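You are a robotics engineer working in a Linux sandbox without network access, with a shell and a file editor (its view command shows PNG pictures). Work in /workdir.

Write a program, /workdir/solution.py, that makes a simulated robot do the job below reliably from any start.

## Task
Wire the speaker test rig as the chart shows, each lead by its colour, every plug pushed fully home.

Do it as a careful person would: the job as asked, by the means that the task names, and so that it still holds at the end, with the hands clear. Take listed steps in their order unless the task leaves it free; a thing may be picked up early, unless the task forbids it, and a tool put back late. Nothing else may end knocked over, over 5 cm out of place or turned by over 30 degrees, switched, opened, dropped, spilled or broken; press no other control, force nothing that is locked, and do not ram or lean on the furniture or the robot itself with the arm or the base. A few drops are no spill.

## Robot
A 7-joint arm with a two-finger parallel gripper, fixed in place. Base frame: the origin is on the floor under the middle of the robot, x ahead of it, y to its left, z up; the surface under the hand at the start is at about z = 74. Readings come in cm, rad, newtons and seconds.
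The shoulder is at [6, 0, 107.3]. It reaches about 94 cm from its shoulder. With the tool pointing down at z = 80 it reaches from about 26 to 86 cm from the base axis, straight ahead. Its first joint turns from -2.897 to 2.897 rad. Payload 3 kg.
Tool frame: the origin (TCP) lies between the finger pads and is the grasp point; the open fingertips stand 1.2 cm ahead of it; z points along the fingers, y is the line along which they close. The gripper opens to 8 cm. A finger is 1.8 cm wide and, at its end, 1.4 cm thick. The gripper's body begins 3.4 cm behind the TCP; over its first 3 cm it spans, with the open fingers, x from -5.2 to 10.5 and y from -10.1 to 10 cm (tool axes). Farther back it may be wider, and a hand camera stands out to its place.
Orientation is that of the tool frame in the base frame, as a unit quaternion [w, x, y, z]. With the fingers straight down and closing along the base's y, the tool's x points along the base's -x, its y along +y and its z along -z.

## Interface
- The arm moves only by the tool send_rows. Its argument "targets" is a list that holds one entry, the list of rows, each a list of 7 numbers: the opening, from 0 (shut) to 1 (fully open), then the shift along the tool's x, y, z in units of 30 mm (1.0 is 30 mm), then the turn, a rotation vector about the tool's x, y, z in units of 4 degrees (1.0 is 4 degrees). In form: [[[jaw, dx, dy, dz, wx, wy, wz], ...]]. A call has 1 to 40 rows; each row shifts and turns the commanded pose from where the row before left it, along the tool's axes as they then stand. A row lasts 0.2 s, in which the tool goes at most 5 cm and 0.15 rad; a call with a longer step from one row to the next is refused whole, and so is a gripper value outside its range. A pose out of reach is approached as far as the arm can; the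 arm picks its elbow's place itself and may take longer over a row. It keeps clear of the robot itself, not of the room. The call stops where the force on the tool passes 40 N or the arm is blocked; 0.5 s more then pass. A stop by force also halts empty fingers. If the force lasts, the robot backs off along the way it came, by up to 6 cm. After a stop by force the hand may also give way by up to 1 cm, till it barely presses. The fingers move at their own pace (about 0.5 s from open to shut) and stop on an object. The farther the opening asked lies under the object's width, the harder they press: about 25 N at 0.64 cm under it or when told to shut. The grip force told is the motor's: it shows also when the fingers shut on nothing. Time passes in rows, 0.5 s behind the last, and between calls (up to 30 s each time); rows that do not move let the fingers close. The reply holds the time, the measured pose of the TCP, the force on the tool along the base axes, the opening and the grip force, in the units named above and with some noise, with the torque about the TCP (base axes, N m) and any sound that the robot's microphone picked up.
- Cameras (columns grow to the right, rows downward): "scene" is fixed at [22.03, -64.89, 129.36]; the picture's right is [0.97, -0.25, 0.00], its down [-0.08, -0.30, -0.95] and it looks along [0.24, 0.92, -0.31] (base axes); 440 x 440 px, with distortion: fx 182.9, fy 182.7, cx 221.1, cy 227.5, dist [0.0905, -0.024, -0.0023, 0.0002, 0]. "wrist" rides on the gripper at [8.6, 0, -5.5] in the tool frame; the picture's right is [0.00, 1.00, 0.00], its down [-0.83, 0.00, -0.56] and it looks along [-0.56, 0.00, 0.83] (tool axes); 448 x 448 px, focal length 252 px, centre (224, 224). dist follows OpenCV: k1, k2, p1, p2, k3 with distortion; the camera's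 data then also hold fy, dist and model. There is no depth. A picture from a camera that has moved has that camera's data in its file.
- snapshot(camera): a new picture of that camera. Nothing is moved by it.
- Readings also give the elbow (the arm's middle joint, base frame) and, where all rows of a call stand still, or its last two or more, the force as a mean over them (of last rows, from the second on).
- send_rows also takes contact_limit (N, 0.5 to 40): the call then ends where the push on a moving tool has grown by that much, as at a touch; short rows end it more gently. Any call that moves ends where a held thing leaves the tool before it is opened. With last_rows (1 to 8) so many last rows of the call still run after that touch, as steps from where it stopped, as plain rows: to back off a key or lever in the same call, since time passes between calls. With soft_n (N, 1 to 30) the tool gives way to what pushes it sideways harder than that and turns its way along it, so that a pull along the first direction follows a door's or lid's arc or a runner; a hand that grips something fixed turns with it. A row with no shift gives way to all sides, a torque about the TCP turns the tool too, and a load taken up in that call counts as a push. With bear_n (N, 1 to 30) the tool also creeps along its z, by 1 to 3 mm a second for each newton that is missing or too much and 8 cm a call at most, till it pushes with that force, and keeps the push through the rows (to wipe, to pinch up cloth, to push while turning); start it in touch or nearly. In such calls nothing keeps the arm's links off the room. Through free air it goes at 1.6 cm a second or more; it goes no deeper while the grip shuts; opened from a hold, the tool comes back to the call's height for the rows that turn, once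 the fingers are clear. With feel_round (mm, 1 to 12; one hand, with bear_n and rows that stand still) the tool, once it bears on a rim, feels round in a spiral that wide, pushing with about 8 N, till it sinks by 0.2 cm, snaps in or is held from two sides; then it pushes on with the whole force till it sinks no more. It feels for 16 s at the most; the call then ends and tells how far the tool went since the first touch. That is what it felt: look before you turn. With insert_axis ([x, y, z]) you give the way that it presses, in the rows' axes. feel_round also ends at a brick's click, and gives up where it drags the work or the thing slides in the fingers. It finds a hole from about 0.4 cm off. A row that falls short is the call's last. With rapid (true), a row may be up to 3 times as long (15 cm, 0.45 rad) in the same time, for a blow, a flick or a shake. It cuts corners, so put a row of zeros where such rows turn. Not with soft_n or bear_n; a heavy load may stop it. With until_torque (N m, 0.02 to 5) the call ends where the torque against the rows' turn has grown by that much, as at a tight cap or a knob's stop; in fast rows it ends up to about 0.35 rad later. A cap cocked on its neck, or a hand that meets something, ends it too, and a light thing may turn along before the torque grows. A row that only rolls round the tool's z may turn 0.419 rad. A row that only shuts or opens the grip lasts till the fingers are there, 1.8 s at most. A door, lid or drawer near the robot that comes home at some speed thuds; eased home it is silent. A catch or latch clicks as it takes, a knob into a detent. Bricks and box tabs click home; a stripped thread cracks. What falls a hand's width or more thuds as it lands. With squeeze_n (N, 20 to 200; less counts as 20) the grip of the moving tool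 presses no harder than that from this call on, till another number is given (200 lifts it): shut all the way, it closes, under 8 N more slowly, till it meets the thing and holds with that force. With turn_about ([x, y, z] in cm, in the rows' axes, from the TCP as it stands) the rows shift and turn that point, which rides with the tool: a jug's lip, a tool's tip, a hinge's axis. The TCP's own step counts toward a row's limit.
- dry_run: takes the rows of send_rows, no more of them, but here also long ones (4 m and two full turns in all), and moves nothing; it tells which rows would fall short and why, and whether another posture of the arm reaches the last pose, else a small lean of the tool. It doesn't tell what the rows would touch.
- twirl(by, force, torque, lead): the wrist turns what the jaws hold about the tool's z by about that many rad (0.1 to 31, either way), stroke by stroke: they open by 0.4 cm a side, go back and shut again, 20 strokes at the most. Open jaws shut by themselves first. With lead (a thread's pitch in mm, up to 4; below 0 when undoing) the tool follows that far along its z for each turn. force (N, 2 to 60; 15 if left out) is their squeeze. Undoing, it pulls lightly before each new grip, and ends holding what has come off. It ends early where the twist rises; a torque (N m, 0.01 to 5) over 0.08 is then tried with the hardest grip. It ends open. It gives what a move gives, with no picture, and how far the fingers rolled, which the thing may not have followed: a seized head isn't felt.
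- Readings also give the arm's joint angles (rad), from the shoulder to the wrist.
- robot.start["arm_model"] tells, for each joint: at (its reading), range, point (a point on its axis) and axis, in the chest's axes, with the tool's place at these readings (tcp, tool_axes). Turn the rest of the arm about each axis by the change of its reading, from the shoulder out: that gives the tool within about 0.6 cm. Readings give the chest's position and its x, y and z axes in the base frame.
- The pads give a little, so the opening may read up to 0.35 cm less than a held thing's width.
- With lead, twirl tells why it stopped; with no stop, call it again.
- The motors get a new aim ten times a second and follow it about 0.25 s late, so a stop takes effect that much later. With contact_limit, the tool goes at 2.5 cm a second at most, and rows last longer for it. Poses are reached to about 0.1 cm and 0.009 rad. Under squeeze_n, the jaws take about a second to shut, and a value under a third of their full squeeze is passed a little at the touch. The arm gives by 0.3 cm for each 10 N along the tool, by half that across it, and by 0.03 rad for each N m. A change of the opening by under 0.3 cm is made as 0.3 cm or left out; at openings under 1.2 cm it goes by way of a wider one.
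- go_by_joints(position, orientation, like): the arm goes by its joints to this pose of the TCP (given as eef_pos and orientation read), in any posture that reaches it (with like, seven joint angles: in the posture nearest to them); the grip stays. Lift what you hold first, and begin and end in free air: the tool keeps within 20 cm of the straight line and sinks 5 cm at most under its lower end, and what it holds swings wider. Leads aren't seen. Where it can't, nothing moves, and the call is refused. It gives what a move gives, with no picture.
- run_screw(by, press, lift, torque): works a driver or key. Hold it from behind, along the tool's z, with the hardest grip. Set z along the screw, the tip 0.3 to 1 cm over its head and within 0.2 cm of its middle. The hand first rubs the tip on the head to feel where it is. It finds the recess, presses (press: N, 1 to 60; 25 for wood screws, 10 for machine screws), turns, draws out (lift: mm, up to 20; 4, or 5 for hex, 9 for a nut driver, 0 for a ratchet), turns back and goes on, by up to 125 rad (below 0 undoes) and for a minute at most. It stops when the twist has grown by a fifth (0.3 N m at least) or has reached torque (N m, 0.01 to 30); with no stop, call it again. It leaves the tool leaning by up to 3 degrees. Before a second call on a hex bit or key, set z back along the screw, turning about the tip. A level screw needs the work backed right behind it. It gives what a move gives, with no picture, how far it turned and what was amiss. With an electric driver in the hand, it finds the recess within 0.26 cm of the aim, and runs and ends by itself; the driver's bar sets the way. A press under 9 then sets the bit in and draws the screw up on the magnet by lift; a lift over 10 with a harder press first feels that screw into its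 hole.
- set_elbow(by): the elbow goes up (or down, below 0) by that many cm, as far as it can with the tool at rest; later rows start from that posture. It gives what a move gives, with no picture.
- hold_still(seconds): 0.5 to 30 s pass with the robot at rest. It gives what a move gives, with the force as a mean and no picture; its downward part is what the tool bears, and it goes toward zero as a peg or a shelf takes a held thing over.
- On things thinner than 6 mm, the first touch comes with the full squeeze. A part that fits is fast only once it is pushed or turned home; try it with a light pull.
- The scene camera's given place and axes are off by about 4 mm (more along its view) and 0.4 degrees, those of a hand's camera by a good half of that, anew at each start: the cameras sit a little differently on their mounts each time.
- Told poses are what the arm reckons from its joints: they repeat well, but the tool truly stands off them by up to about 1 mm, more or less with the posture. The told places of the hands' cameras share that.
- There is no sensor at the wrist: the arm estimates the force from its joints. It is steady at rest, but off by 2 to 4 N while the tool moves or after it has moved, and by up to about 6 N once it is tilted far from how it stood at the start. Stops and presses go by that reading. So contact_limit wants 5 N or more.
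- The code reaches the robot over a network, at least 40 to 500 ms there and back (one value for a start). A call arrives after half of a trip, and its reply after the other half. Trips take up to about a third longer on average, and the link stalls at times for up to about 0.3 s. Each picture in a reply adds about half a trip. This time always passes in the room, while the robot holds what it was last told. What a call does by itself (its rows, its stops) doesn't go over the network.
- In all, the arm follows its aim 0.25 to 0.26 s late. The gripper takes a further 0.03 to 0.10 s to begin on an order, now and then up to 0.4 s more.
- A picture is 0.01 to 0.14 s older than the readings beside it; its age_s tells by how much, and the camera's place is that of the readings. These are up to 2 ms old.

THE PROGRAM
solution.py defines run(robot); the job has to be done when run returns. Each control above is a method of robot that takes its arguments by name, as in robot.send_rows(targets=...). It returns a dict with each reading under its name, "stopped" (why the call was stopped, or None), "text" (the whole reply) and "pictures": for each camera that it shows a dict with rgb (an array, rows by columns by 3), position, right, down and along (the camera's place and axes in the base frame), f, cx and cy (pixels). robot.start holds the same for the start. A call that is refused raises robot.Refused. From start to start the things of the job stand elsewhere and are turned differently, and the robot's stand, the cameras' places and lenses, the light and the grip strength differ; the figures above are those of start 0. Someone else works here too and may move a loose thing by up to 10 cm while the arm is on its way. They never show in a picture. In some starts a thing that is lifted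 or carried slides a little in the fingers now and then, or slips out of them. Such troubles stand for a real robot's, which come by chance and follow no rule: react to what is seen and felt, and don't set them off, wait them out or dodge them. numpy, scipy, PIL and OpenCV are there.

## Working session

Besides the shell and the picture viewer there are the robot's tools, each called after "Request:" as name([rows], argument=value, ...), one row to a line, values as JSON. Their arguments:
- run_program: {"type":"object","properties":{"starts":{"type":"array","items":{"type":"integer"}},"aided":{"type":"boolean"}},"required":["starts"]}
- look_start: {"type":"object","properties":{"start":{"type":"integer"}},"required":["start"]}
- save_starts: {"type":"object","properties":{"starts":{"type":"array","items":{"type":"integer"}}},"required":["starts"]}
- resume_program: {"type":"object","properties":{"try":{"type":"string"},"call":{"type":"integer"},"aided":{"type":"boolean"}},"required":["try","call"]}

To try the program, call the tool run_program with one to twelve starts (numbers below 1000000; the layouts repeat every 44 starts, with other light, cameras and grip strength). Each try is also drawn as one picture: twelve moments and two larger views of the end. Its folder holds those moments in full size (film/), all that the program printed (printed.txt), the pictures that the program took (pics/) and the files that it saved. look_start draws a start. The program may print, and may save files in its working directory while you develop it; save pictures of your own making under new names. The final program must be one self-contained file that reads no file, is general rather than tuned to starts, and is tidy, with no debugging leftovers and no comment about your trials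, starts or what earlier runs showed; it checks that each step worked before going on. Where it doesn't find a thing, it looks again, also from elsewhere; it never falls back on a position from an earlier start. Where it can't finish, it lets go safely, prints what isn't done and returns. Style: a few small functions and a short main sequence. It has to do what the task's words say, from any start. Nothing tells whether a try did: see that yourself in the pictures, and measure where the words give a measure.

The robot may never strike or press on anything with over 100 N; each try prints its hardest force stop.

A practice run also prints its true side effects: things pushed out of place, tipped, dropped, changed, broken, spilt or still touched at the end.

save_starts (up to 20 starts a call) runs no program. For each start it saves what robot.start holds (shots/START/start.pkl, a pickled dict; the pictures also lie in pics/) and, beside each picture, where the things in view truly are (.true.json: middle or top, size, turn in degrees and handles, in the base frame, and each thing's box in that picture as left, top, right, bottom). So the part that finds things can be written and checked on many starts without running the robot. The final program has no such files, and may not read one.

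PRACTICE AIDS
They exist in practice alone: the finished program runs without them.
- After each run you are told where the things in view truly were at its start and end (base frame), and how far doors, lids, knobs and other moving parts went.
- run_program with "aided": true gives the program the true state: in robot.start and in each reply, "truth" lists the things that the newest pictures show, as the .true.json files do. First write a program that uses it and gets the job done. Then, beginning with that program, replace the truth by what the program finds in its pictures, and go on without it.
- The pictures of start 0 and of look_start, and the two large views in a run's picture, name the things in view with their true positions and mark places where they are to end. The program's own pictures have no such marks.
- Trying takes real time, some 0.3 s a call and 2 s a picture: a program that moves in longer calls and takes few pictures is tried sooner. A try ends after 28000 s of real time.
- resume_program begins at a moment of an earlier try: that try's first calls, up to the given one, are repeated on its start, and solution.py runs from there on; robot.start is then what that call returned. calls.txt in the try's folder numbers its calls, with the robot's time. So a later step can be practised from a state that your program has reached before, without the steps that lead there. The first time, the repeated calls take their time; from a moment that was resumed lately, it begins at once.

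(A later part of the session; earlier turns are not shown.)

```bash
cd /workdir && ls && cat tools/build.sh && wc -l src/* && cat src/a_arm.py src/b_view.py
```

```text
__pycache__
pics
runs
shots
solution.py
src
src_v1
src_v2
src_v3
start0
tools
v
#!/bin/bash
cd /workdir/src
if [ "$1" = final ]; then cat a_arm.py b_view.py c_plug.py d_plan.py e_act.py | grep -v '#D$' > ../solution.py
else cat a_arm.py b_view.py c_plug.py d_plan.py e_act.py z_dev.py > ../solution.py; fi
python3 -m py_compile ../solution.py && wc -l ../solution.py
  190 src/a_arm.py
  230 src/b_view.py
  243 src/c_plug.py
  209 src/d_plan.py
  276 src/e_act.py
   40 src/z_dev.py
 1188 total
"""Wire the speaker test rig as its chart shows.

Work is done in the rig's frame: x points into the boxes, whose faces lie at x = 0, y to the
left with the first socket at y = 0, and z is the height. The hand's frame has x ahead, y left
and z up. A plug's pose is the middle of its body with its heading, pitch and roll. Lengths are
in cm, angles in degrees, forces in N.
"""
import copy
from collections import Counter, namedtuple
from functools import lru_cache
from itertools import combinations, product

import cv2
import numpy as np
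from scipy.optimize import least_squares
from scipy.spatial.transform import Rotation

# The rig: heights, and each socket's place, hole radius and the length of the pin that it takes.
BENCH, SOCKET_Z, BOX_TOP = 74.0, 78.5, 82.5
SOCKET_Y = -np.array([0, 5, 14, 18.5, 25.5, 30, 39, 44, 52, 63.5])
HOLE = [0.33] * 8 + [0.19] * 2
PIN = [3.0] * 8 + [1.4] * 2
CHART_SLOTS = np.array([0, 0.080, 0.223, 0.293, 0.404, 0.476, 0.619, 0.694, 0.820, 1])

# The leads' colours as log(red / green) and log(blue / green), counted from the bench's colour.
HUE = {'white': (0.2, 0.11), 'red': (1.3, 0.03), 'blue': (-0.32, 0.68),
       'yellow': (0.37, -1.08), 'green': (-0.62, -0.38)}

# A plug's body is a box with these inner corners, rounded off by ROUND.
HALF_BODY, ROUND, LYING_Z, CABLE_Z = 1.6, 0.2, BENCH + 0.7, BENCH + 0.25
CORNERS = np.array([(x, y * wide, z * 0.52) for x, wide in ((-1.4, 0.52), (1.42, 0.48))
                    for y in (-1, 1) for z in (-1, 1)])

# A gentle squeeze lets a plug align with its socket; a firm one keeps it from sliding in the last push.
GENTLE, FIRM = 26, 40
MOST_TRIES, HOME_GAP, SURE_SCORE, LEAD_LENGTH = 12, 0.28, 2.8, 43
AHEAD, LEFT, UP = np.eye(3)
HAND_TO_TOOL = np.diag([-1.0, 1.0, -1.0])

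Plug = namedtuple('Plug', 'colour pose score')
Grip = namedtuple('Grip', 'cost place heading tilt width hover side behind part fit')


def frame(heading, pitch=0.0, roll=0.0):
    return Rotation.from_euler('ZYX', [heading, -pitch, roll], degrees=True).as_matrix()


def ramp(x, low, high):
    return np.clip((x - low) / (high - low), 0, 1)


def wrap(angle):
    return (angle + 180) % 360 - 180


def distance(a, b):
    return np.linalg.norm(np.subtract(a, b), axis=-1)


def segment_distance(points, a, b):
    along = np.clip((points - a) @ (b - a) / ((b - a) @ (b - a) + 1e-9), 0, 1)
    return distance(points, a + along[..., None] * (b - a))


def body_point(pose, ahead):
    return pose[:3] + ahead * frame(*pose[3:])[:, 0]


def socket_place(socket):
    return np.array([0, SOCKET_Y[socket], SOCKET_Z])


class Stuck(Exception):
    """The job cannot go on."""


class Placing:
    """Where a level frame stands in the robot's base frame."""

    def __init__(self, x=0.0, y=0.0, heading=0.0):
        self.origin, self.heading, self.axes = np.array([x, y, 0.0]), heading, frame(heading)

    def to_base(self, point):
        return np.asarray(point, float) @ self.axes.T + self.origin

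    def from_base(self, point):
        return (np.asarray(point, float) - self.origin) @ self.axes


# ---------------------------------------------------------------- the arm

class Arm:
    """Moves the hand in the rig's frame and keeps track of the commanded pose."""

    def __init__(self, robot):
        self.robot, self.state = robot, robot.start
        self.rig, self.mount, self.width = Placing(), np.zeros(6), 8.0
        self.aim = self.measured()

    def measured(self):
        w, x, y, z = self.state['orientation']
        return np.array(self.state['eef_pos'], float), Rotation.from_quat([x, y, z, w]).as_matrix()

    @property
    def place(self):
        return self.rig.from_base(self.state['eef_pos'])

    @property
    def axes(self):
        return self.rig.axes.T @ self.measured()[1] @ HAND_TO_TOOL

    @property
    def force(self):
        return self.rig.axes.T @ self.state['contact_force']

    def goal(self, place, axes):
        return self.rig.to_base(place), self.aim[1] if axes is None else self.rig.axes @ axes @ HAND_TO_TOOL

    def rows(self, goal, step, turn):
        shift = goal[0] - self.aim[0]
        spin = Rotation.from_matrix(self.aim[1].T @ goal[1]).as_rotvec()
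        count = int(np.ceil(max(1, np.linalg.norm(shift) / step, np.linalg.norm(spin) / turn)))
        turned = [self.aim[1] @ Rotation.from_rotvec(spin * i / count).as_matrix() for i in range(count)]
        return [[float(v) for v in (self.width / 8, *(axes.T @ shift / count / 3), *np.degrees(spin / count / 4))]
                for axes in turned]

    def send(self, rows, **options):
        self.state = self.robot.send_rows(targets=[rows], **options)
        failed = self.state['stopped'] or 'out of reach' in self.state['text']
        if failed or 'bear_n' in options:
            self.aim = self.measured()
        return not failed

    def move(self, place, axes=None, step=4.5, settle=0, **options):
        """Go straight to a pose; False if something stopped the hand."""
        goal = self.goal(place, axes)
        rows = self.rows(goal, step, 0.13) + self.still_rows(settle)
        self.aim = goal
        return all(self.send(rows[i:i + 40], **options) for i in range(0, len(rows), 40))

    def creep(self, place, axes=None, limit=10):
        return self.move(place, axes, step=0.5, contact_limit=limit)

    def still_rows(self, count):
        return [[float(self.width) / 8, 0, 0, 0, 0, 0, 0]] * count

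    def set_jaws(self, width):
        self.width = width
        self.send(self.still_rows(2), squeeze_n=GENTLE)
        return self.state['opening']

    def reaches(self, place, axes):
        rows = self.rows(self.goal(place, axes), 400, 6)
        try:
            return 'short' not in self.robot.dry_run(targets=[rows])['text']
        except self.robot.Refused:
            return False

    def posture_for(self, position):
        """Elbow up; where the first joint has room, also swung to the left, lest the wrist lock."""
        bearing = np.arctan2(position[1], position[0])
        roll = bearing - np.radians(self.rig.heading)
        if np.arctan2(self.rig.origin[1], self.rig.origin[0]) > 0.6:
            return np.array([bearing, 0.2, 0, 2.3, 0, 0.8, roll])
        swing = np.clip(3.2 - 0.034 * np.hypot(*position[:2]), 0.3, 1.9)
        return np.array([min(bearing + swing, 2.4), 0.9, -1.1 * swing, 2.3, 0.87, 1.2, roll - 0.6])

    def travel(self, place, axes):
        """Go to a pose in free air, in a good posture; False if the arm doesn't reach it."""
        position, turn = self.goal(place, axes)
        orientation = np.roll(Rotation.from_matrix(turn).as_quat(), 1)
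        try:
            self.state = self.robot.go_by_joints(position=position.tolist(), orientation=orientation.tolist(),
                                                 like=self.posture_for(position).tolist())
        except self.robot.Refused:
            print('   travel refused', np.round(place))  #D
            return self.reaches(place, axes) and self.move(place, axes, settle=1)
        self.aim = self.measured() if self.state['stopped'] else (position, turn)
        return True

    def rise(self, height):
        if self.place[2] < height - 0.5:
            self.move([*self.place[:2], height], step=2)

    def picture(self):
        return self.robot.snapshot(camera='wrist')['pictures']['wrist']

    def look(self):
        return Look(self.picture(), self.mount, self.rig)

# ---------------------------------------------------------------- pictures

def pick(image, pixels):
    """The image's values at pixel places of any shape."""
    flat = pixels.astype(np.float32).reshape(-1, pixels.shape[-2], 2)
    values = cv2.remap(image, flat[..., 0], flat[..., 1], cv2.INTER_LINEAR)
    return values.reshape(pixels.shape[:-1] + image.shape[2:])


def log_grey(rgb):
    return np.log(cv2.cvtColor(rgb, cv2.COLOR_RGB2GRAY).astype(np.float32) + 8)


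def hue_match(chroma, hue):
    """How far each pixel's chroma goes along a hue, and how far off it, in units of that hue."""
    hue = np.asarray(hue) / np.dot(hue, hue)
    return chroma @ hue, np.abs(chroma @ [-hue[1], hue[0]])


class View:
    """A wrist picture with its camera in the rig's frame; mount corrects the camera's seat."""

    def __init__(self, picture, mount, rig):
        self.rgb, self.focal = picture['rgb'], picture['f']
        self.centre = np.array([picture['cx'], picture['cy']]) - 0.5
        axes = rig.axes.T @ np.array([picture['right'], picture['down'], picture['along']], float).T
        self.place = rig.from_base(picture['position']) + axes @ mount[:3]
        self.axes = axes @ Rotation.from_rotvec(mount[3:]).as_matrix()

    def project(self, points):
        local = (np.asarray(points, float) - self.place) @ self.axes
        return self.centre + self.focal * local[..., :2] / np.maximum(local[..., 2:], 0.1)

    def at_height(self, pixels, height):
        """Where the pixels' rays come down to a height; rays that don't are taken far away."""
        rays = np.insert((pixels - self.centre) / self.focal, 2, 1, axis=-1) @ self.axes.T
        return self.place + rays * ((height - self.place[2]) / np.minimum(rays[..., 2], -1e-3))[..., None]

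    def seen_from(self, origin, axes):
        other = copy.copy(self)
        other.place, other.axes = (self.place - origin) @ axes, axes.T @ self.axes
        return other


class Look(View):
    """A view of the bench, with a map of each lead's colour."""

    def __init__(self, picture, mount, rig):
        super().__init__(picture, mount, rig)
        v, u = np.indices(self.rgb.shape[:2])
        x, y, _ = np.moveaxis(self.at_height(np.dstack([u, v]), BENCH), -1, 0)
        off_hand = (v < 283) | ((np.abs(u - 224) < 60) & (v < 420))
        self.open_bench = ((x < 0) & (y > -73) & (y < 10) & off_hand).astype(np.float32)
        bench = (self.open_bench > 0) & (x > -33) & (v < 283)
        soft = cv2.GaussianBlur(self.rgb.astype(np.float32), (0, 0), 0.7) + 6
        self.colour = soft / np.median(soft[bench] if bench.any() else soft[v < 283], axis=0)
        logs = np.log(self.colour)
        chroma = logs[..., [0, 2]] - logs[..., 1:2]
        self.tint = {}
        for colour, hue in HUE.items():
            along, off = hue_match(chroma, hue)
            if colour == 'white':
                tint = ramp(along, 0.3, 0.7) * ramp(along, 2, 1.5) * ramp(off, 0.8, 0.5)
                tint *= ramp(self.stands_out(logs[..., [0, 2]].mean(2)), 0.1, 0.4)
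            else:
                tint = ramp(along - 1.2 * off, 0.25, 0.6)
            self.tint[colour] = tint.astype(np.float32)

    @staticmethod
    def stands_out(brightness):
        coarse = np.clip(brightness[::4, ::4] * 60 + 128, 0, 255).astype(np.uint8)
        return brightness - (cv2.resize(cv2.medianBlur(coarse, 21), brightness.shape[::-1]) - 128.0) / 60

    def sees(self, point):
        u, v = self.project(point)
        return 14 < u < 434 and 14 < v < 420 and self.open_bench[int(v), int(u)] > 0


# ---------------------------------------------------------------- finding the rig and reading the chart

def dark_spots(rgb):
    grey = log_grey(rgb)
    smooth = cv2.GaussianBlur(grey, (0, 0), 0.7)
    angles = np.linspace(0, 2 * np.pi, 16, endpoint=False)
    circle = np.column_stack([np.cos(angles), np.sin(angles)])
    spots, kept = [], []
    for size in (1.0, 1.6, 2.5):
        depth = cv2.GaussianBlur(grey, (0, 0), 2 * size) - cv2.GaussianBlur(grey, (0, 0), size)
        for v, u in np.argwhere((depth == cv2.dilate(depth, np.ones((5, 5)))) & (depth > 0.025)):
            ring = pick(smooth, [u, v] + 2.8 * size * circle) - smooth[v, u]
            if ring.min() > max(0.1, 0.6 * np.median(ring)):
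                spots.append((depth[v, u], u, v))
    for _, u, v in sorted(spots, reverse=True):
        if all(distance((u, v), other) > 4 for other in kept):
            kept.append((u, v))
    return np.array(kept, float).reshape(-1, 2)


def match_socket_row(view):
    """The placing of the rig that explains most dark spots as its sockets, or None."""
    spots = view.at_height(dark_spots(view.rgb), SOCKET_Z)[:, :2]
    best_score, best = 5.5, None
    for first, second in product(spots, spots):
        span = distance(first, second)
        if not 8 < span < 62:
            continue
        right = (second - first) / span
        ahead = np.array([-right[1], right[0]])
        row = (spots - first)[np.abs((spots - first) @ ahead) < 0.5] @ right
        if (first - view.place[:2]) @ ahead < 5 or len(row) < 6:
            continue
        for a, b in combinations(SOCKET_Y, 2):
            if abs(a - b - span) < 0.04 * span + 0.2:
                miss = np.abs(a - row[:, None] * (a - b) / span - SOCKET_Y).min(0)
                score = np.maximum(0, 1 - (miss / 0.5) ** 2).sum()
                if score > best_score:
                    origin = (first + second + right * (a + b)) / 2
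                    best_score, best = score, Placing(*origin, np.degrees(np.arctan2(ahead[1], ahead[0])))
    return best


def find_hole(view, socket, reach):
    """The middle of an empty socket's hole, sought near its expected place, or None."""
    grain, radius = 0.04, HOLE[socket]
    margin, search = int(2.2 * radius / grain), int(reach / grain)
    steps = np.arange(-margin - search, margin + search + 1) * grain
    face = socket_place(socket) + steps[None, :, None] * LEFT + steps[:, None, None] * UP
    patch = pick(log_grey(view.rgb), view.project(face))
    out = np.hypot(*np.meshgrid(steps[search:-search], steps[search:-search]))
    match = cv2.matchTemplate(patch, ramp(out - radius, -0.06, 0.06).astype(np.float32), cv2.TM_CCOEFF_NORMED)
    _, best, _, (i, j) = cv2.minMaxLoc(match)
    if best < 0.7 or not (0 < i < 2 * search and 0 < j < 2 * search):
        return None
    spot = patch[j:j + len(out), i:i + len(out)]
    finer = [0.5 * (a - c) / min(a - 2 * b + c, -1e-9) for a, b, c in (match[j, i - 1:i + 2], match[j - 1:j + 2, i])]
    hole = face[j + margin, i + margin] + grain * np.array([0, *finer])
    u, v = view.project(hole)
    dark = spot[out > 1.5 * radius].mean() - spot[out < 0.5 * radius].mean() > 0.15
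    return hole if dark and 8 < u < 440 and 8 < v < 420 else None


def adjust(pictures, rig):
    """Fit the rig's placing and the camera's seat to the holes; None if they don't agree."""
    values = np.array([*rig.origin[:2], rig.heading, *np.zeros(6)])

    def views(values):
        return [View(picture, values[3:], Placing(*values[:3])) for picture in pictures]

    def misses(values):
        now = views(values)
        return np.concatenate([now[k].project(socket_place(socket)) - pixel for k, socket, pixel in sightings]
                              + [values[3:6] / 0.4, values[6:] / 0.006])

    for reach in (1.4, 0.5, 0.3):
        holes = [(k, view, socket, find_hole(view, socket, reach)) for k, view in enumerate(views(values))
                 for socket in range(10) if distance(socket_place(socket), view.place) < 38]
        sightings = [(k, socket, view.project(hole)) for k, view, socket, hole in holes if hole is not None]
        if len(sightings) < 15:
            return None
        values = least_squares(misses, values, loss='cauchy' if reach < 1 else 'soft_l1', f_scale=0.7,
                               x_scale=[1] * 6 + [0.03] * 3).x
    print('cal', values.round(3), len(sightings), np.median(np.abs(misses(values))).round(2))  #D
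    if np.median(np.abs(misses(values))) > 0.7 or len({socket for _, socket, _ in sightings}) < 8:
        return None
    return Placing(*values[:3]), values[3:]


def rig_guesses(arm):
    """Rough placings of the rig, from the first picture and then from one lookout after another."""
    yield match_socket_row(View(arm.robot.start['pictures']['wrist'], arm.mount, arm.rig))
    bearing = np.degrees(np.arctan2(arm.place[1], arm.place[0]))
    headings = sorted((-60, -30, 0, 25, 50, 75), key=lambda heading: abs(heading - bearing - 10))
    for (radius, height), heading in product(((46, 104), (52, 98), (38, 100)), headings):
        arm.rise(height - 2)
        arm.move(frame(heading) @ [radius, 0, height], frame(heading, 8), settle=1)
        print('   lookout', radius, heading)  #D
        yield match_socket_row(View(arm.picture(), arm.mount, arm.rig))


def locate_rig(arm):
    poses = [(-9, -9, 86, 25, 0), (-8, -13, 88, -25, 25), (-8, -26, 86, 25, 20),
             (-9, -32, 88, -10, -5), (-8, -46, 86, -30, 10), (-8, -52, 88, 10, 25)]
    for rough in filter(None, rig_guesses(arm)):
        arm.rig, pictures = rough, []
        arm.travel([-14, -9, 100], frame(0))
        for *place, heading, tilt in poses:
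            arm.move(place, frame(heading, tilt), settle=1)
            pictures.append(arm.picture())
        fitted = adjust(pictures, rough)
        if fitted:
            arm.rig, arm.mount = fitted
            return
        arm.rig = Placing()
    raise Stuck('the rig was not found')


def chart_terminals(view):
    """The colour of each terminal on the chart, from left to right, or None."""
    y, z = np.meshgrid(np.arange(0, -64, -0.15), np.arange(104, 86, -0.3))
    sheet = pick(cv2.GaussianBlur(view.rgb, (0, 0), 0.7), view.project(np.dstack([20 + 0 * y, y, z])))
    logs = np.log((sheet + 6.0) / (np.median(sheet, axis=(0, 1)) + 6))
    chroma = logs[..., [0, 2]] - logs[..., 1:2]
    masks = {}
    for colour in HUE.keys() - {'white'}:
        along, off = hue_match(chroma, np.subtract(HUE[colour], HUE['white']))
        masks[colour] = cv2.erode((along - off > 0.4).astype(np.uint8), np.ones((3, 2)))
    for row in range(len(sheet)):
        runs = {colour: np.flatnonzero(np.diff(mask[row], prepend=0, append=0)).reshape(-1, 2)
                for colour, mask in masks.items()}
        dots = sorted((run.mean(), colour) for colour in runs for run in runs[colour])
        if any(len(found) != 2 for found in runs.values()):
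            continue
        across = np.array([place for place, _ in dots])
        for slots in combinations(range(10), 8):
            line = np.polyfit(CHART_SLOTS[list(slots)], across, 1)
            if np.abs(np.polyval(line, CHART_SLOTS[list(slots)]) - across).max() < 0.012 * line[0]:
                colours = dict(zip(slots, (colour for _, colour in dots)))
                return [colours.get(slot, 'white') for slot in range(10)]
    return None


def read_chart(arm):
    for *place, tilt in ((-5, -31, 106, 40), (-12, -31, 104, 45), (-2, -27, 102, 48), (-10, -36, 108, 38)):
        arm.move(place, frame(0, tilt), settle=1)
        wiring = chart_terminals(View(arm.picture(), arm.mount, arm.rig))
        if wiring:
            return wiring
    raise Stuck('the chart could not be read')
```

```bash
cd /workdir && cat src/c_plug.py src/d_plan.py
```

```text
# ---------------------------------------------------------------- finding plugs and cables

def outline(view, pose):
    """Points of the body's inner box along its outline, and the outline's normals in the picture."""
    pixels = view.project(CORNERS @ frame(*pose[3:]).T + pose[:3])
    hull = cv2.convexHull(pixels.astype(np.float32), returnPoints=False)[:, 0]
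    points, normals = [], []
    for i, j in zip(hull, np.roll(hull, -1)):
        side = pixels[j] - pixels[i]
        normal = np.array([side[1], -side[0]]) / (np.hypot(*side) + 1e-9)
        count = int(np.clip(round(np.hypot(*side) / 2), 1, 12))
        for share in (np.arange(count) + 0.5) / count:
            points.append(CORNERS[i] + share * (CORNERS[j] - CORNERS[i]))
            normals.append(normal * np.sign(normal @ (pixels[i] - pixels.mean(0))))
    return np.array(points), np.array(normals)


def rim(view, pose, points, normals):
    placed = points @ frame(*pose[3:]).T + pose[:3]
    return view.project(placed) + normals * (ROUND * view.focal / distance(placed, view.place))[:, None]


def find_edges(look, colour, pose, reach):
    """For each outline point the nearby edge of the plug's colour, and how sure it is."""
    points, normals = outline(look, pose)
    start = rim(look, pose, points, normals)
    offsets = np.arange(-reach - 2, reach + 2.1, 0.5)
    pixels = start[:, None] + offsets[:, None] * normals[:, None]
    sideways = (normals @ [[0, 1], [-1, 0]])[:, None]
    neutral = np.exp(np.insert(HUE['white'], 1, 0))
    values = np.mean([pick(look.colour, pixels + k * sideways) for k in (-1.5, 0, 1.5)], axis=0) / neutral
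    tint = pick(look.tint[colour], pixels)
    offsets, inner, outer = offsets[4:-4], tint[:, :-8], tint[:, 8:]
    step = values[:, 2:-6] - values[:, 6:-2]
    grey = step.mean(2)
    tone = distance(step, grey[..., None])
    if colour == 'white':
        slope = strength = np.hypot(2 * tone, 0.5 * grey)
    else:
        hue = np.insert(np.subtract(HUE[colour], HUE['white']), 1, 0)
        hue = (hue - hue.mean()) / distance(hue, hue.mean())
        slope = np.hypot(tone, 0.3 * grey)
        fading = np.log((values[:, :-8] + 1e-3) / (values[:, 8:] + 1e-3)) @ hue
        strength = 0.6 * np.maximum(fading, 0) * slope / (slope.max(1, keepdims=True) + 1e-6)
    score = np.sqrt(strength) * (0.5 + np.maximum(inner - outer, 0)) * (1 - 0.8 * outer)
    score *= np.exp(-0.25 * (offsets / reach) ** 2)
    near = np.abs(np.arange(len(offsets)) - score.argmax(1)[:, None]) <= 3
    peak = (np.maximum(slope - 0.6 * (slope * near).max(1, keepdims=True), 0) + 1e-9) * near
    edges = start + (peak @ offsets / peak.sum(1))[:, None] * normals
    return points, normals, edges, ramp(score.max(1), 0.06, 0.16) * ((start > 3) & (start < 444)).all(1)


def fit_body(looks, colour, guess, slack, reaches=(7, 5, 3, 2)):
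    """Fit a plug's pose to its outlines; also gives the share of the outline that was found."""
    pose, stiffness = np.array(guess, float), np.array(slack, float) ** -2
    nudges = np.diag([0.01] * 3 + [0.2] * 3)

    def gaps(pose):
        return np.concatenate([((rim(look, pose, points, normals) - edges) * normals).sum(1)
                               for look, (points, normals, edges, _) in zip(looks, found)])

    for reach in reaches:
        found = [find_edges(look, colour, pose, reach) for look in looks]
        sure = np.concatenate([edge[3] for edge in found])
        slopes = np.array([(gaps(pose + nudge) - gaps(pose)) / nudge.sum() for nudge in nudges])
        for _ in range(3):
            gap = gaps(pose)
            weighted = slopes * sure / (1 + (gap / (0.4 * reach)) ** 2) ** 2
            pose -= np.linalg.solve(weighted @ slopes.T + np.diag(stiffness),
                                    weighted @ gap + (pose - guess) * stiffness)
    return pose, float(np.mean(sure * np.exp(-(gaps(pose) / 1.2) ** 2)))


def spot_plugs(look, colour):
    """Rough poses of thick patches of a colour that have a cable at one end only."""
    grid = np.stack(np.meshgrid(np.arange(-38, 0, 0.15), np.arange(-71, 7.5, 0.15), LYING_Z), -1)[:, :, 0]
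    marks = np.array([(x, y, 0, 1 / 12) for x in (-1.2, -0.4, 0.4, 1.2) for y in (-0.45, 0, 0.45)]
                     + [(x, 0, 0, 0.5 / 4) for x in (-2.1, -2.6, -3.1, -3.6)]
                     + [(x, 0, 0, -0.7 / 3) for x in (2.7, 3.1, 3.5)]
                     + [(x, y, 0, -0.6 / 8) for x in (-3, -1, 1, 2.6) for y in (-1.5, 1.5)])
    headings = np.arange(-180, 180, 10.0)
    turned = np.array([marks[:, :3] @ frame(heading).T for heading in headings])
    shifts = 0.3 * np.array(list(product(range(-3, 4), range(-3, 4), [0])))
    tint = look.tint[colour] * look.open_bench
    thick = cv2.erode(pick(tint, look.project(grid)), cv2.getStructuringElement(cv2.MORPH_ELLIPSE, (7, 7)))
    thick = cv2.GaussianBlur(thick, (0, 0), 4)
    for middle in grid[(thick == cv2.dilate(thick, np.ones((13, 13)))) & (thick > 0.08)]:
        scores = pick(tint, look.project(middle + shifts[:, None, None] + turned)) @ marks[:, 3]
        i, j = np.unravel_index(scores.argmax(), scores.shape)
        if scores[i, j] > 0.75:
            yield Plug(colour, np.array([*(middle + shifts[i]), headings[j], 0, 0]), scores[i, j])


def cable_behind(looks, colour, pose):
    """How much more of its colour the looks show behind a body than ahead of it."""
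    ends = [[body_point(pose, side * x) for x in (2.1, 2.6, 3.1, 3.6)] for side in (1, -1)]
    ahead, behind = np.swapaxes([pick(look.tint[colour], look.project(ends)) for look in looks], 0, 1)
    return (behind.min(0).mean() + behind.mean()) / 2 - ahead.min(0).mean()


def find_plugs(looks, colour):
    """The plugs of a colour that lie on the bench, the surest first."""
    fits, found = [], []
    for rough in (plug for look in looks for plug in spot_plugs(look, colour)):
        showing = [look for look in looks if look.sees(rough.pose[:3])]
        if showing:
            pose, share = fit_body(showing, colour, rough.pose, (2, 2, 0.3, 30, 6, 8))
            score = rough.score + 2 * share + cable_behind(showing, colour, pose) + 0.15 * np.cos(np.radians(pose[3]))
            fits += [Plug(colour, pose, score)] if share > 0.45 and score > 2.1 else []
    for plug in sorted(fits, key=lambda plug: -plug.score):
        if all(segment_distance(plug.pose[:2], body_point(other.pose, -1.5)[:2], body_point(other.pose, 1.5)[:2]) > 1.0
               for other in found):
            found.append(plug)
    return found


def stacked_leads(look, plugs):
    """Pairs of colours whose loops cross, the upper one first: it shows unbroken from plug to plug."""
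    for colour in HUE:
        ends = [plug.pose[:3] for plug in plugs if plug.colour == colour and look.sees(plug.pose[:3])]
        if len(ends) == 2:
            _, pieces = cv2.connectedComponents((look.tint[colour] > 0.5).astype(np.uint8))
            first, second = (pieces[int(v), int(u)] for u, v in look.project(ends))
            low, high = sorted(end[1] for end in ends)
            inside = Counter(plug.colour for plug in plugs if low < plug.pose[1] < high)
            yield from ((colour, other) for other in inside if inside[other] == 1 and first == second > 0)


def cable_tint(look, colour):
    """A colour's map on the open bench, with the short gaps closed where a cable crosses another."""
    tint = look.tint[colour] * look.open_bench
    mask = (tint > 0.5).astype(np.uint8)
    near_others = cv2.dilate(sum(look.tint[other] for other in HUE if other != colour), np.ones((9, 9))) > 0.3
    for angle in range(0, 180, 10):
        ends = [np.round(13 + side * frame(angle)[:2, 0]).astype(int).tolist() for side in (-13, 13)]
        line = cv2.line(np.zeros((27, 27), np.uint8), *ends, 1)
        line |= line[::-1, ::-1]
        along = cv2.morphologyEx(mask, cv2.MORPH_OPEN, line[7:-7, 7:-7])
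        bridge = cv2.morphologyEx(along, cv2.MORPH_CLOSE, line) > mask
        tint = np.maximum(tint, cv2.dilate(bridge.astype(np.uint8), np.ones((2, 2))) * near_others)
    return tint


def trace_cables(looks, colour):
    """Points along the cables of a colour, placed in depth by two looks."""
    heights = np.arange(CABLE_Z, SOCKET_Z + 1.5, 0.125)
    tints = [cable_tint(look, colour) for look in looks]
    traced = [np.zeros((0, 3))]
    for this, other in ((0, 1), (1, 0)):
        depth = cv2.distanceTransform((tints[this] > 0.5).astype(np.uint8), cv2.DIST_L2, 5)
        ridge = np.argwhere((depth > 1) & (depth > cv2.dilate(depth, np.ones((3, 3))) - 0.3))[:, ::-1]
        if len(ridge):
            rays = np.stack([looks[this].at_height(ridge, height) for height in heights], 1)
            pixels = looks[other].project(rays)
            match = pick(cv2.GaussianBlur(tints[other], (0, 0), 1.6), pixels)
            level = (match > 0.93 * match.max(1, keepdims=True)).argmax(1)
            level[(match.max(1) < 0.4) | (level < 3)] = 0
            sure = (match.max(1) > 0.4) | (pick(looks[other].open_bench, pixels)[:, 0] < 0.5)
            traced.append(rays[np.arange(len(rays)), level][sure])
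    return np.unique(np.round(np.concatenate(traced) * 4), axis=0) / 4


def front_pitch(look, pose):
    """A held plug's pitch, from the first change of tone between the box's face and the body."""
    rear = body_point(pose, -1.5)
    pitches = pose[4] + np.arange(28, -20, -0.5)
    edge = np.array([(2.98, y, 0.68) for y in np.linspace(-0.48, 0.48, 17)])
    values = pick(look.colour, look.project([rear + edge @ frame(0, pitch).T for pitch in pitches]))
    grey = values.mean(2)
    lit = cv2.erode(ramp(grey / np.median(grey[:24]), 0.7, 0.85), np.ones((5, 3))) + 0.02
    rows = np.log((values * lit[..., None]).sum(1))
    tone = rows - rows.mean(1, keepdims=True)
    steps = [distance(tone[i + 1:i + 5].mean(0), tone[i - 5:i - 1].mean(0)) for i in range(5, len(tone) - 5)]
    for i, step in enumerate(steps):
        if step > 0.024 and step == max(steps[max(0, i - 4):i + 5]):
            return pitches[i + 5]
    return pose[4]


def measure_held(look, colour, guess, lean):
    """The held plug's pose in the hand's frame, with lean added to its pitch, or None."""
    shifts = [(0, 0), (0, 0.3), (0, -0.3), (0.6, 0.3), (-0.6, -0.3), (0.4, 0.6), (-0.4, -0.6), (-1, -0.7)]
    fits = [fit_body([look], colour, guess + [x, 0, z, 0, pitch, 0], (0.4, 0.4, 0.4, 0.4, 6, 0.6), (6, 3, 2))
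            for x, z in shifts for pitch in (-14, -7, 0, 7, 14)]
    pose, share = max(fits, key=lambda fit: fit[1] - 0.004 * abs(fit[0][4] - guess[4]))
    print('   held', pose.round(2), round(share, 2), 'guess', guess.round(2), 'front %.1f' % front_pitch(look, pose))  #D
    if share < 0.45:
        return None
    pitch = front_pitch(look, pose) + lean
    return np.array([*(body_point(pose, -1.5) + 1.5 * frame(0, pitch)[:, 0]), 0, pitch, 0])


class Bench:
    """What is known of the wiring, the filled sockets and the loose plugs."""

    def __init__(self, wiring):
        self.wiring, self.filled, self.loose = wiring, set(), []
        self.tries, self.held_back, self.stacked = Counter(), {}, set()

    def empty_sockets(self, colour):
        return [s for s in range(10) if self.wiring[s] == colour and s not in self.filled]

    def plugs(self, colour):
        return [plug for plug in self.loose if plug.colour == colour]

    def lacks_plugs(self):
        return sum(plug.score > SURE_SCORE for plug in self.loose) < 10 - len(self.filled)

    def update(self, looks):
        unseen = [plug for plug in self.loose if not any(look.sees(plug.pose[:3]) for look in looks)]
        self.loose = []
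        for colour in HUE:
            wanted = len(self.empty_sockets(colour))
            found = find_plugs(looks, colour) if wanted else []
            found += [plug for plug in unseen if plug.colour == colour
                      and all(distance(plug.pose[:2], new.pose[:2]) > 3 for new in found)]
            self.loose += sorted(found, key=lambda plug: -plug.score)[:wanted]
        self.stacked.update(pair for look in looks for pair in stacked_leads(look, self.loose))

    def forget(self, plug):
        self.loose = [other for other in self.loose if other is not plug]


def look_down(arm, x, y, height=92):
    """A look at the bench around x, y, as nearly from above as the arm reaches."""
    arm.rise(BOX_TOP + 6)
    if arm.width < 8:
        arm.set_jaws(8)
    for tilt in (-10, 0, 10, 20):
        if arm.travel([np.clip(x - 3, -26, -12) - 0.3 * (tilt + 10), np.clip(y, -64, 7), height], frame(0, tilt)):
            break
    return arm.look()


def search_bench(arm, bench):
    """Look over the whole bench, from other places again as long as a plug is missing."""
    for x, height, across in ((-14, 96, (-9, -31, -53)), (-8, 92, (0, -20, -42, -60)), (-24, 94, (-5, -25, -45, -60))):
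        order = sorted(across, reverse=bool(arm.place[1] > -30))
        bench.update([look_down(arm, x, y, height) for y in order])
        if not bench.lacks_plugs():
            return


# ---------------------------------------------------------------- planning

def pair_up(bench):
    """Give each loose plug a socket, such that no lead crosses itself."""
    jobs = []
    for colour in HUE:
        plugs = sorted(bench.plugs(colour), key=lambda plug: -body_point(plug.pose, -3)[1])
        sockets = bench.empty_sockets(colour)
        if len(plugs) == 1:
            sockets.sort(key=lambda socket: abs(SOCKET_Y[socket] - plugs[0].pose[1]))
        jobs += zip(plugs, sockets)
    return [(plug, socket) for plug, socket in jobs if bench.tries[socket] < MOST_TRIES]


def next_job(bench):
    """The plug and socket to do next: upper leads first, and few cables laid over plugs that are still loose."""
    jobs = pair_up(bench)
    places = np.array([body_point(plug.pose, -0.5)[:2] for plug, _ in jobs])

    @lru_cache(None)
    def covering(job, finishes_lead):
        plug, socket = jobs[job]
        own, other = sorted((SOCKET_Y[s] for s in range(10) if bench.wiring[s] == plug.colour),
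                            key=lambda y: y != SOCKET_Y[socket])
        bend = (own + other) / 2 if finishes_lead else np.mean([body_point(end.pose, -15)[1] for end in bench.plugs(plug.colour)])
        path = np.array([(-2, own), (-11, own), (-19, bend), (-11, other), (-2, other)][:5 if finishes_lead else 3])
        gap = np.min([segment_distance(places, a, b) for a, b in zip(path, path[1:])], axis=0)
        cost = np.exp(-(gap / 3) ** 2) * (0.6 + 0.4 * ramp(places[:, 0], -14, -8))
        cost += 0.6 * ramp(places[:, 0], -9, -7) * ramp(np.abs(places[:, 1] - own), 5, 3.5)
        beyond = (places[:, 1] - own) * np.sign(other - own)
        return np.where([end.colour == plug.colour for end, _ in jobs], 1.5 * ramp(beyond, 7, 1), cost)

    @lru_cache(None)
    def cheapest(left):
        options = []
        for job in left:
            rest = left - {job}
            ends = Counter(jobs[other][0].colour for other in rest)
            cost = covering(job, jobs[job][0].colour not in ends)[list(rest)].sum() + 0.2 * list(ends.values()).count(1)
            cost += 1.5 * sum((upper, jobs[job][0].colour) in bench.stacked for upper in ends.elements())
            cost += 0.1 * max(0, bench.tries[jobs[job][1]] - 3) * len(rest) + 0.0001 * job * len(rest)
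            options.append((cost + cheapest(rest)[0], job))
        return min(options, default=(0, None))

    next_job.dbg = jobs, covering, cheapest  #D
    return jobs[cheapest(frozenset(range(len(jobs))))[1]]


def follow_cable(cable, pose):
    """Places and headings along the first stretch of a plug's cable."""
    place, heading, stretch = body_point(pose, -3.0), pose[3], []
    while len(stretch) < 15 and len(cable):
        steps = place - cable
        gaps, turns = np.hypot(*steps.T[:2]), np.abs(wrap(np.degrees(np.arctan2(steps[:, 1], steps[:, 0])) - heading))
        cost = np.where((gaps > 0.9) & (turns < 85), gaps + turns / 60 + np.abs(steps[:, 2]), np.inf)
        if cost.min() > 3.5:
            break
        step = place - cable[distance(cable, cable[cost.argmin()]) < 0.55].mean(0)
        place, heading = place - step, heading + 0.7 * wrap(np.degrees(np.arctan2(step[1], step[0])) - heading)
        stretch.append((place, heading))
    return stretch


def obstacles_around(plug, bench, looks):
    """Points on everything else that lies near a plug, and the plug's own stretch of cable."""
    points, stretch = [], []
    for colour in HUE:
        cable = trace_cables(looks, colour)
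        if colour == plug.colour:
            stretch = follow_cable(cable, plug.pose)
            path = [body_point(plug.pose, 4.6), body_point(plug.pose, -3)] + [place for place, _ in stretch]
            for a, b in zip(path, path[1:]):
                cable = cable[(segment_distance(cable[:, :2], a[:2], b[:2]) > 0.7) | (cable[:, 2] > b[2] + 1.5)]
        points.append(cable)
    for other in bench.loose:
        if other is not plug:
            shape = [(x, y, 0.45) for x in np.arange(-1.4, 1.5, 0.2) for y in (-0.45, 0, 0.45)]
            shape += [(x, 0, 0.1) for x in np.arange(-3, HALF_BODY + PIN[bench.wiring.index(other.colour)], 0.2)]
            points.append(np.array(shape) @ frame(*other.pose[3:]).T + other.pose[:3])
    points = np.concatenate(points)
    return points[distance(points[:, :2], plug.pose[:2]) < 22], stretch


def hand_is_clear(grip, filled):
    """Whether the hand keeps off the boxes and the plugs in them."""
    axes = frame(grip.heading, grip.tilt)
    hull = [(x, side * y, z) for x, y, z in ((1.7, 10, 3.4), (-1.7, 10, 3.4), (3.2, 10, 9), (-3.2, 10, 9), (5.2, 2, 4.4),
                                             (-10.5, 4, 4.4), (0.9, 3.2, -1.2)) for side in (-1, 1)]
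    x, _, z = (np.array(hull) @ axes.T + grip.place).T
    if max(0, grip.side * axes[0, 1]) + x[z < BOX_TOP + 3].max() > -0.4:
        return False
    shape = [(-6.6, 0, -0.3), (-4.6, 0, 0)] + [(x, y, 0.7) for x in (-3.2, -1.6) for y in (-0.7, 0.7)]
    plugs = np.array([socket_place(socket) + point for socket in filled for point in shape]).reshape(-1, 3)
    x, y, z = ((plugs - grip.place) @ axes).T
    across = np.abs(y - grip.side / 2) - abs(grip.side) / 2
    on_finger = (np.abs(x) < 1.25) & (across < grip.width / 2 + 1.9 + 0.27 * z)
    on_palm = (np.abs(x) < 2) & (across < 10.3) & (z > 3.2)
    return not (on_finger | on_palm).any()


def crowding(obstacles, grip):
    """How much the fingers would land on or shut in; cables higher up are merely pushed aside."""
    x, y, z = ((obstacles - grip.place) @ frame(grip.heading, grip.tilt)).T
    z = z + 1.2
    low = ramp(z, grip.hover + 1.3, grip.hover + 0.5)
    coming_down = ramp(np.abs(y - grip.side), 2.0, 1.5) * ramp(z, grip.hover - 0.3, grip.hover)
    opened = ramp(np.abs(y) - grip.width / 2, 2.0, 1.5) * ramp(z, -0.25, 0) * (0.05 + 0.95 * low)
    return (ramp(np.abs(x), 1.5, 1.0) * np.maximum(coming_down, opened)).sum() / 10


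def fingertip_drop(tilt):
    return 1.2 * np.cos(np.radians(tilt)) + 0.9 * np.sin(np.radians(tilt))


def body_grips(plug, least_tilt):
    """Ways to take a plug by its body: fit for plugging in, or else just to shift it."""
    tilts = sorted({max(least_tilt, tilt) for tilt in (15, 20, 26)})
    turns = np.sign(plug.pose[3]) * np.array([0, 10, 20, 30, -15])
    for back, lift, narrow, turn, tilt in product((0.5, 0.2, 0.9, 1.3, -0.6, 2.0), (0, 0.45), (None, 0, -1, 1), turns, tilts):
        fit = (0.3 if turn else 0) < back < 1.5
        width = 1.4 / np.cos(np.radians(turn)) + 1.8 * np.tan(np.radians(abs(turn))) + (1.6 if narrow is None else 0.9)
        place = body_point(plug.pose, -back) + frame(plug.pose[3])[:, 1] * 0.2 * (narrow or 0)
        place[2] = max(place[2], LYING_Z) - 0.48 + lift + fingertip_drop(tilt)
        cost = 0.3 * abs(back - 0.5) + 0.4 * lift + 0.01 * abs(turn) + 0.015 * (tilt - tilts[0])
        cost += (0 if narrow is None else 0.08 + 0.05 * abs(narrow)) + (0 if fit else 0.7)
        yield Grip(cost, place, plug.pose[3] - turn, tilt, width, 1.65 - lift, 0, back, 'body', fit)
        if abs(plug.pose[3]) > 100 and not turn:
            yield Grip(cost + 0.7, place, wrap(plug.pose[3] + 180), tilt, width, 1.65 - lift, 0, back, 'body', False)


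def cable_grips(plug, stretch):
    """Ways to take a plug by its cable, to pull it somewhere else."""
    path = np.array([plug.pose[:3]] + [place for place, _ in stretch])
    for behind, (place, heading) in zip(np.cumsum(distance(path[1:], path[:-1])), stretch):
        heading = wrap(heading + 180) if abs(wrap(heading)) > 110 else heading
        for turn, tilt in product(np.sign(heading) * np.array([0, 25]), (8, 20)):
            spot = np.array([*place[:2], max(BENCH + 0.03, place[2] - 0.6) + fingertip_drop(tilt)])
            cost = 1.1 + 0.04 * behind + 0.01 * (abs(turn) + tilt)
            yield Grip(cost, spot, heading - turn, tilt, 2.2, 1.0, 0, behind, 'cable', False)


def choose_grip(arm, bench, plug, socket, obstacles, stretch):
    """The least crowded grip that the arm reaches; later tries at a socket vary the choice."""
    chance = np.random.default_rng(bench.tries[socket])
    options, grips = [*body_grips(plug, least_tilt(arm, socket)), *cable_grips(plug, stretch)], []
    for straight, side in product(options, (0, 1, -1, 2.2, -2.2)):
        grip = straight._replace(side=side)
        if grip.part != bench.held_back.get(socket) and hand_is_clear(grip, bench.filled):
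            luck = chance.uniform(0, 0.25) * min(3, max(0, bench.tries[socket] - 2))
            grips.append(grip._replace(cost=grip.cost + 0.05 * abs(side) + 2 * crowding(obstacles, grip) + luck))
    beyond = []
    for grip in sorted(grips, key=lambda grip: grip.cost):
        if not any(grip.tilt <= other.tilt and abs(grip.heading - other.heading) < 5
                   and distance(grip.place, other.place) < 2 for other in beyond):
            if arm.reaches(grip.place, frame(grip.heading, grip.tilt)):
                return grip
            beyond.append(grip)
    return None


def lifting_spot(grip, obstacles):
    """Where a gripped plug can be brought without pushing a cable, and be raised without catching one."""
    raised = obstacles[obstacles[:, 2] > CABLE_Z + 0.6, :2]
    entry = (grip.place + grip.side * frame(grip.heading)[:, 1])[:2]

    def cost(spot):
        overhead = ramp(segment_distance(raised, spot - [2, 0], spot + [5.3, 0]), 1.8, 1).sum()
        pushed = ramp(segment_distance(raised, entry, spot), 1.2, 0.6).sum()
        return 0.06 * distance(spot, entry) + np.sqrt(overhead / 10) + np.sqrt(pushed / 10)

    return min((np.array([min(entry[0], -10.7) - x, entry[1] + y]) for x in range(7) for y in range(-5, 6)), key=cost)


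def hand_for_spot(plug, grip, spot):
    """The plug's heading once it is at a spot, and the hand's place and heading that bring it there."""
    if grip.part == 'cable':
        heading = np.degrees(np.arctan2(plug.pose[1] - spot[1], plug.pose[0] - spot[0]))
        place = spot - grip.behind * frame(heading)[:, 0]
        hand = grip.heading + np.clip(wrap(heading - grip.heading), -60, 60)
    else:
        turn = -np.clip(plug.pose[3], -90, 90)
        heading, place = plug.pose[3] + turn, spot + frame(turn) @ (grip.place - plug.pose[:3])
        hand = 0 if grip.fit else grip.heading + turn
    place[2] = max(place[2], BENCH + fingertip_drop(grip.tilt)) + 0.1
    return heading, place, hand


def shifting_pose(arm, bench, plug, socket, grip, obstacles):
    """Where to take the hand, so that the plug comes to lie clear of other things and points at the boxes."""
    anchors = [socket_place(s) - 4.6 * AHEAD for s in bench.filled if bench.wiring[s] == plug.colour]
    options = []
    for x, y in product(np.arange(-25, -10), plug.pose[1] + np.arange(-11, 12)):
        spot = np.array([x, y, LYING_Z])
        heading, place, hand = hand_for_spot(plug, grip, spot)
        ahead, across, height = ((obstacles - spot) @ frame(heading)).T
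        beside = ramp(np.abs(ahead + 0.5), 3.5, 2) * ramp(np.abs(across), 4.2, 2.5)
        beneath = ramp(np.abs(ahead - 0.5), 5, 4) * ramp(np.abs(across), 1.5, 0.8)
        cost = np.sqrt((beside + beneath) @ (0.2 + 0.8 * ramp(height, 2.5, 1.5)) / 10)
        cost += 0.06 * distance(place, grip.place) + 0.1 * max(0, 4 - distance(spot, plug.pose[:3]))
        cost += 0.03 * abs(y - SOCKET_Y[socket]) + 0.02 * max(0, abs(heading) - 45)
        cost += sum(0.3 * max(0, distance(place, anchor) + grip.behind + 6 - LEAD_LENGTH) for anchor in anchors)
        if -66 < y < 4 and place[0] > -33 and distance(place, grip.place) < 18:
            options.append((cost, tuple(place), hand))
    for _, place, hand in sorted(options)[:60:4]:
        if arm.reaches(place, frame(hand, grip.tilt)):
            return np.array(place), frame(hand, grip.tilt)
    return grip.place + 0.1 * UP, frame(grip.heading, grip.tilt)
```

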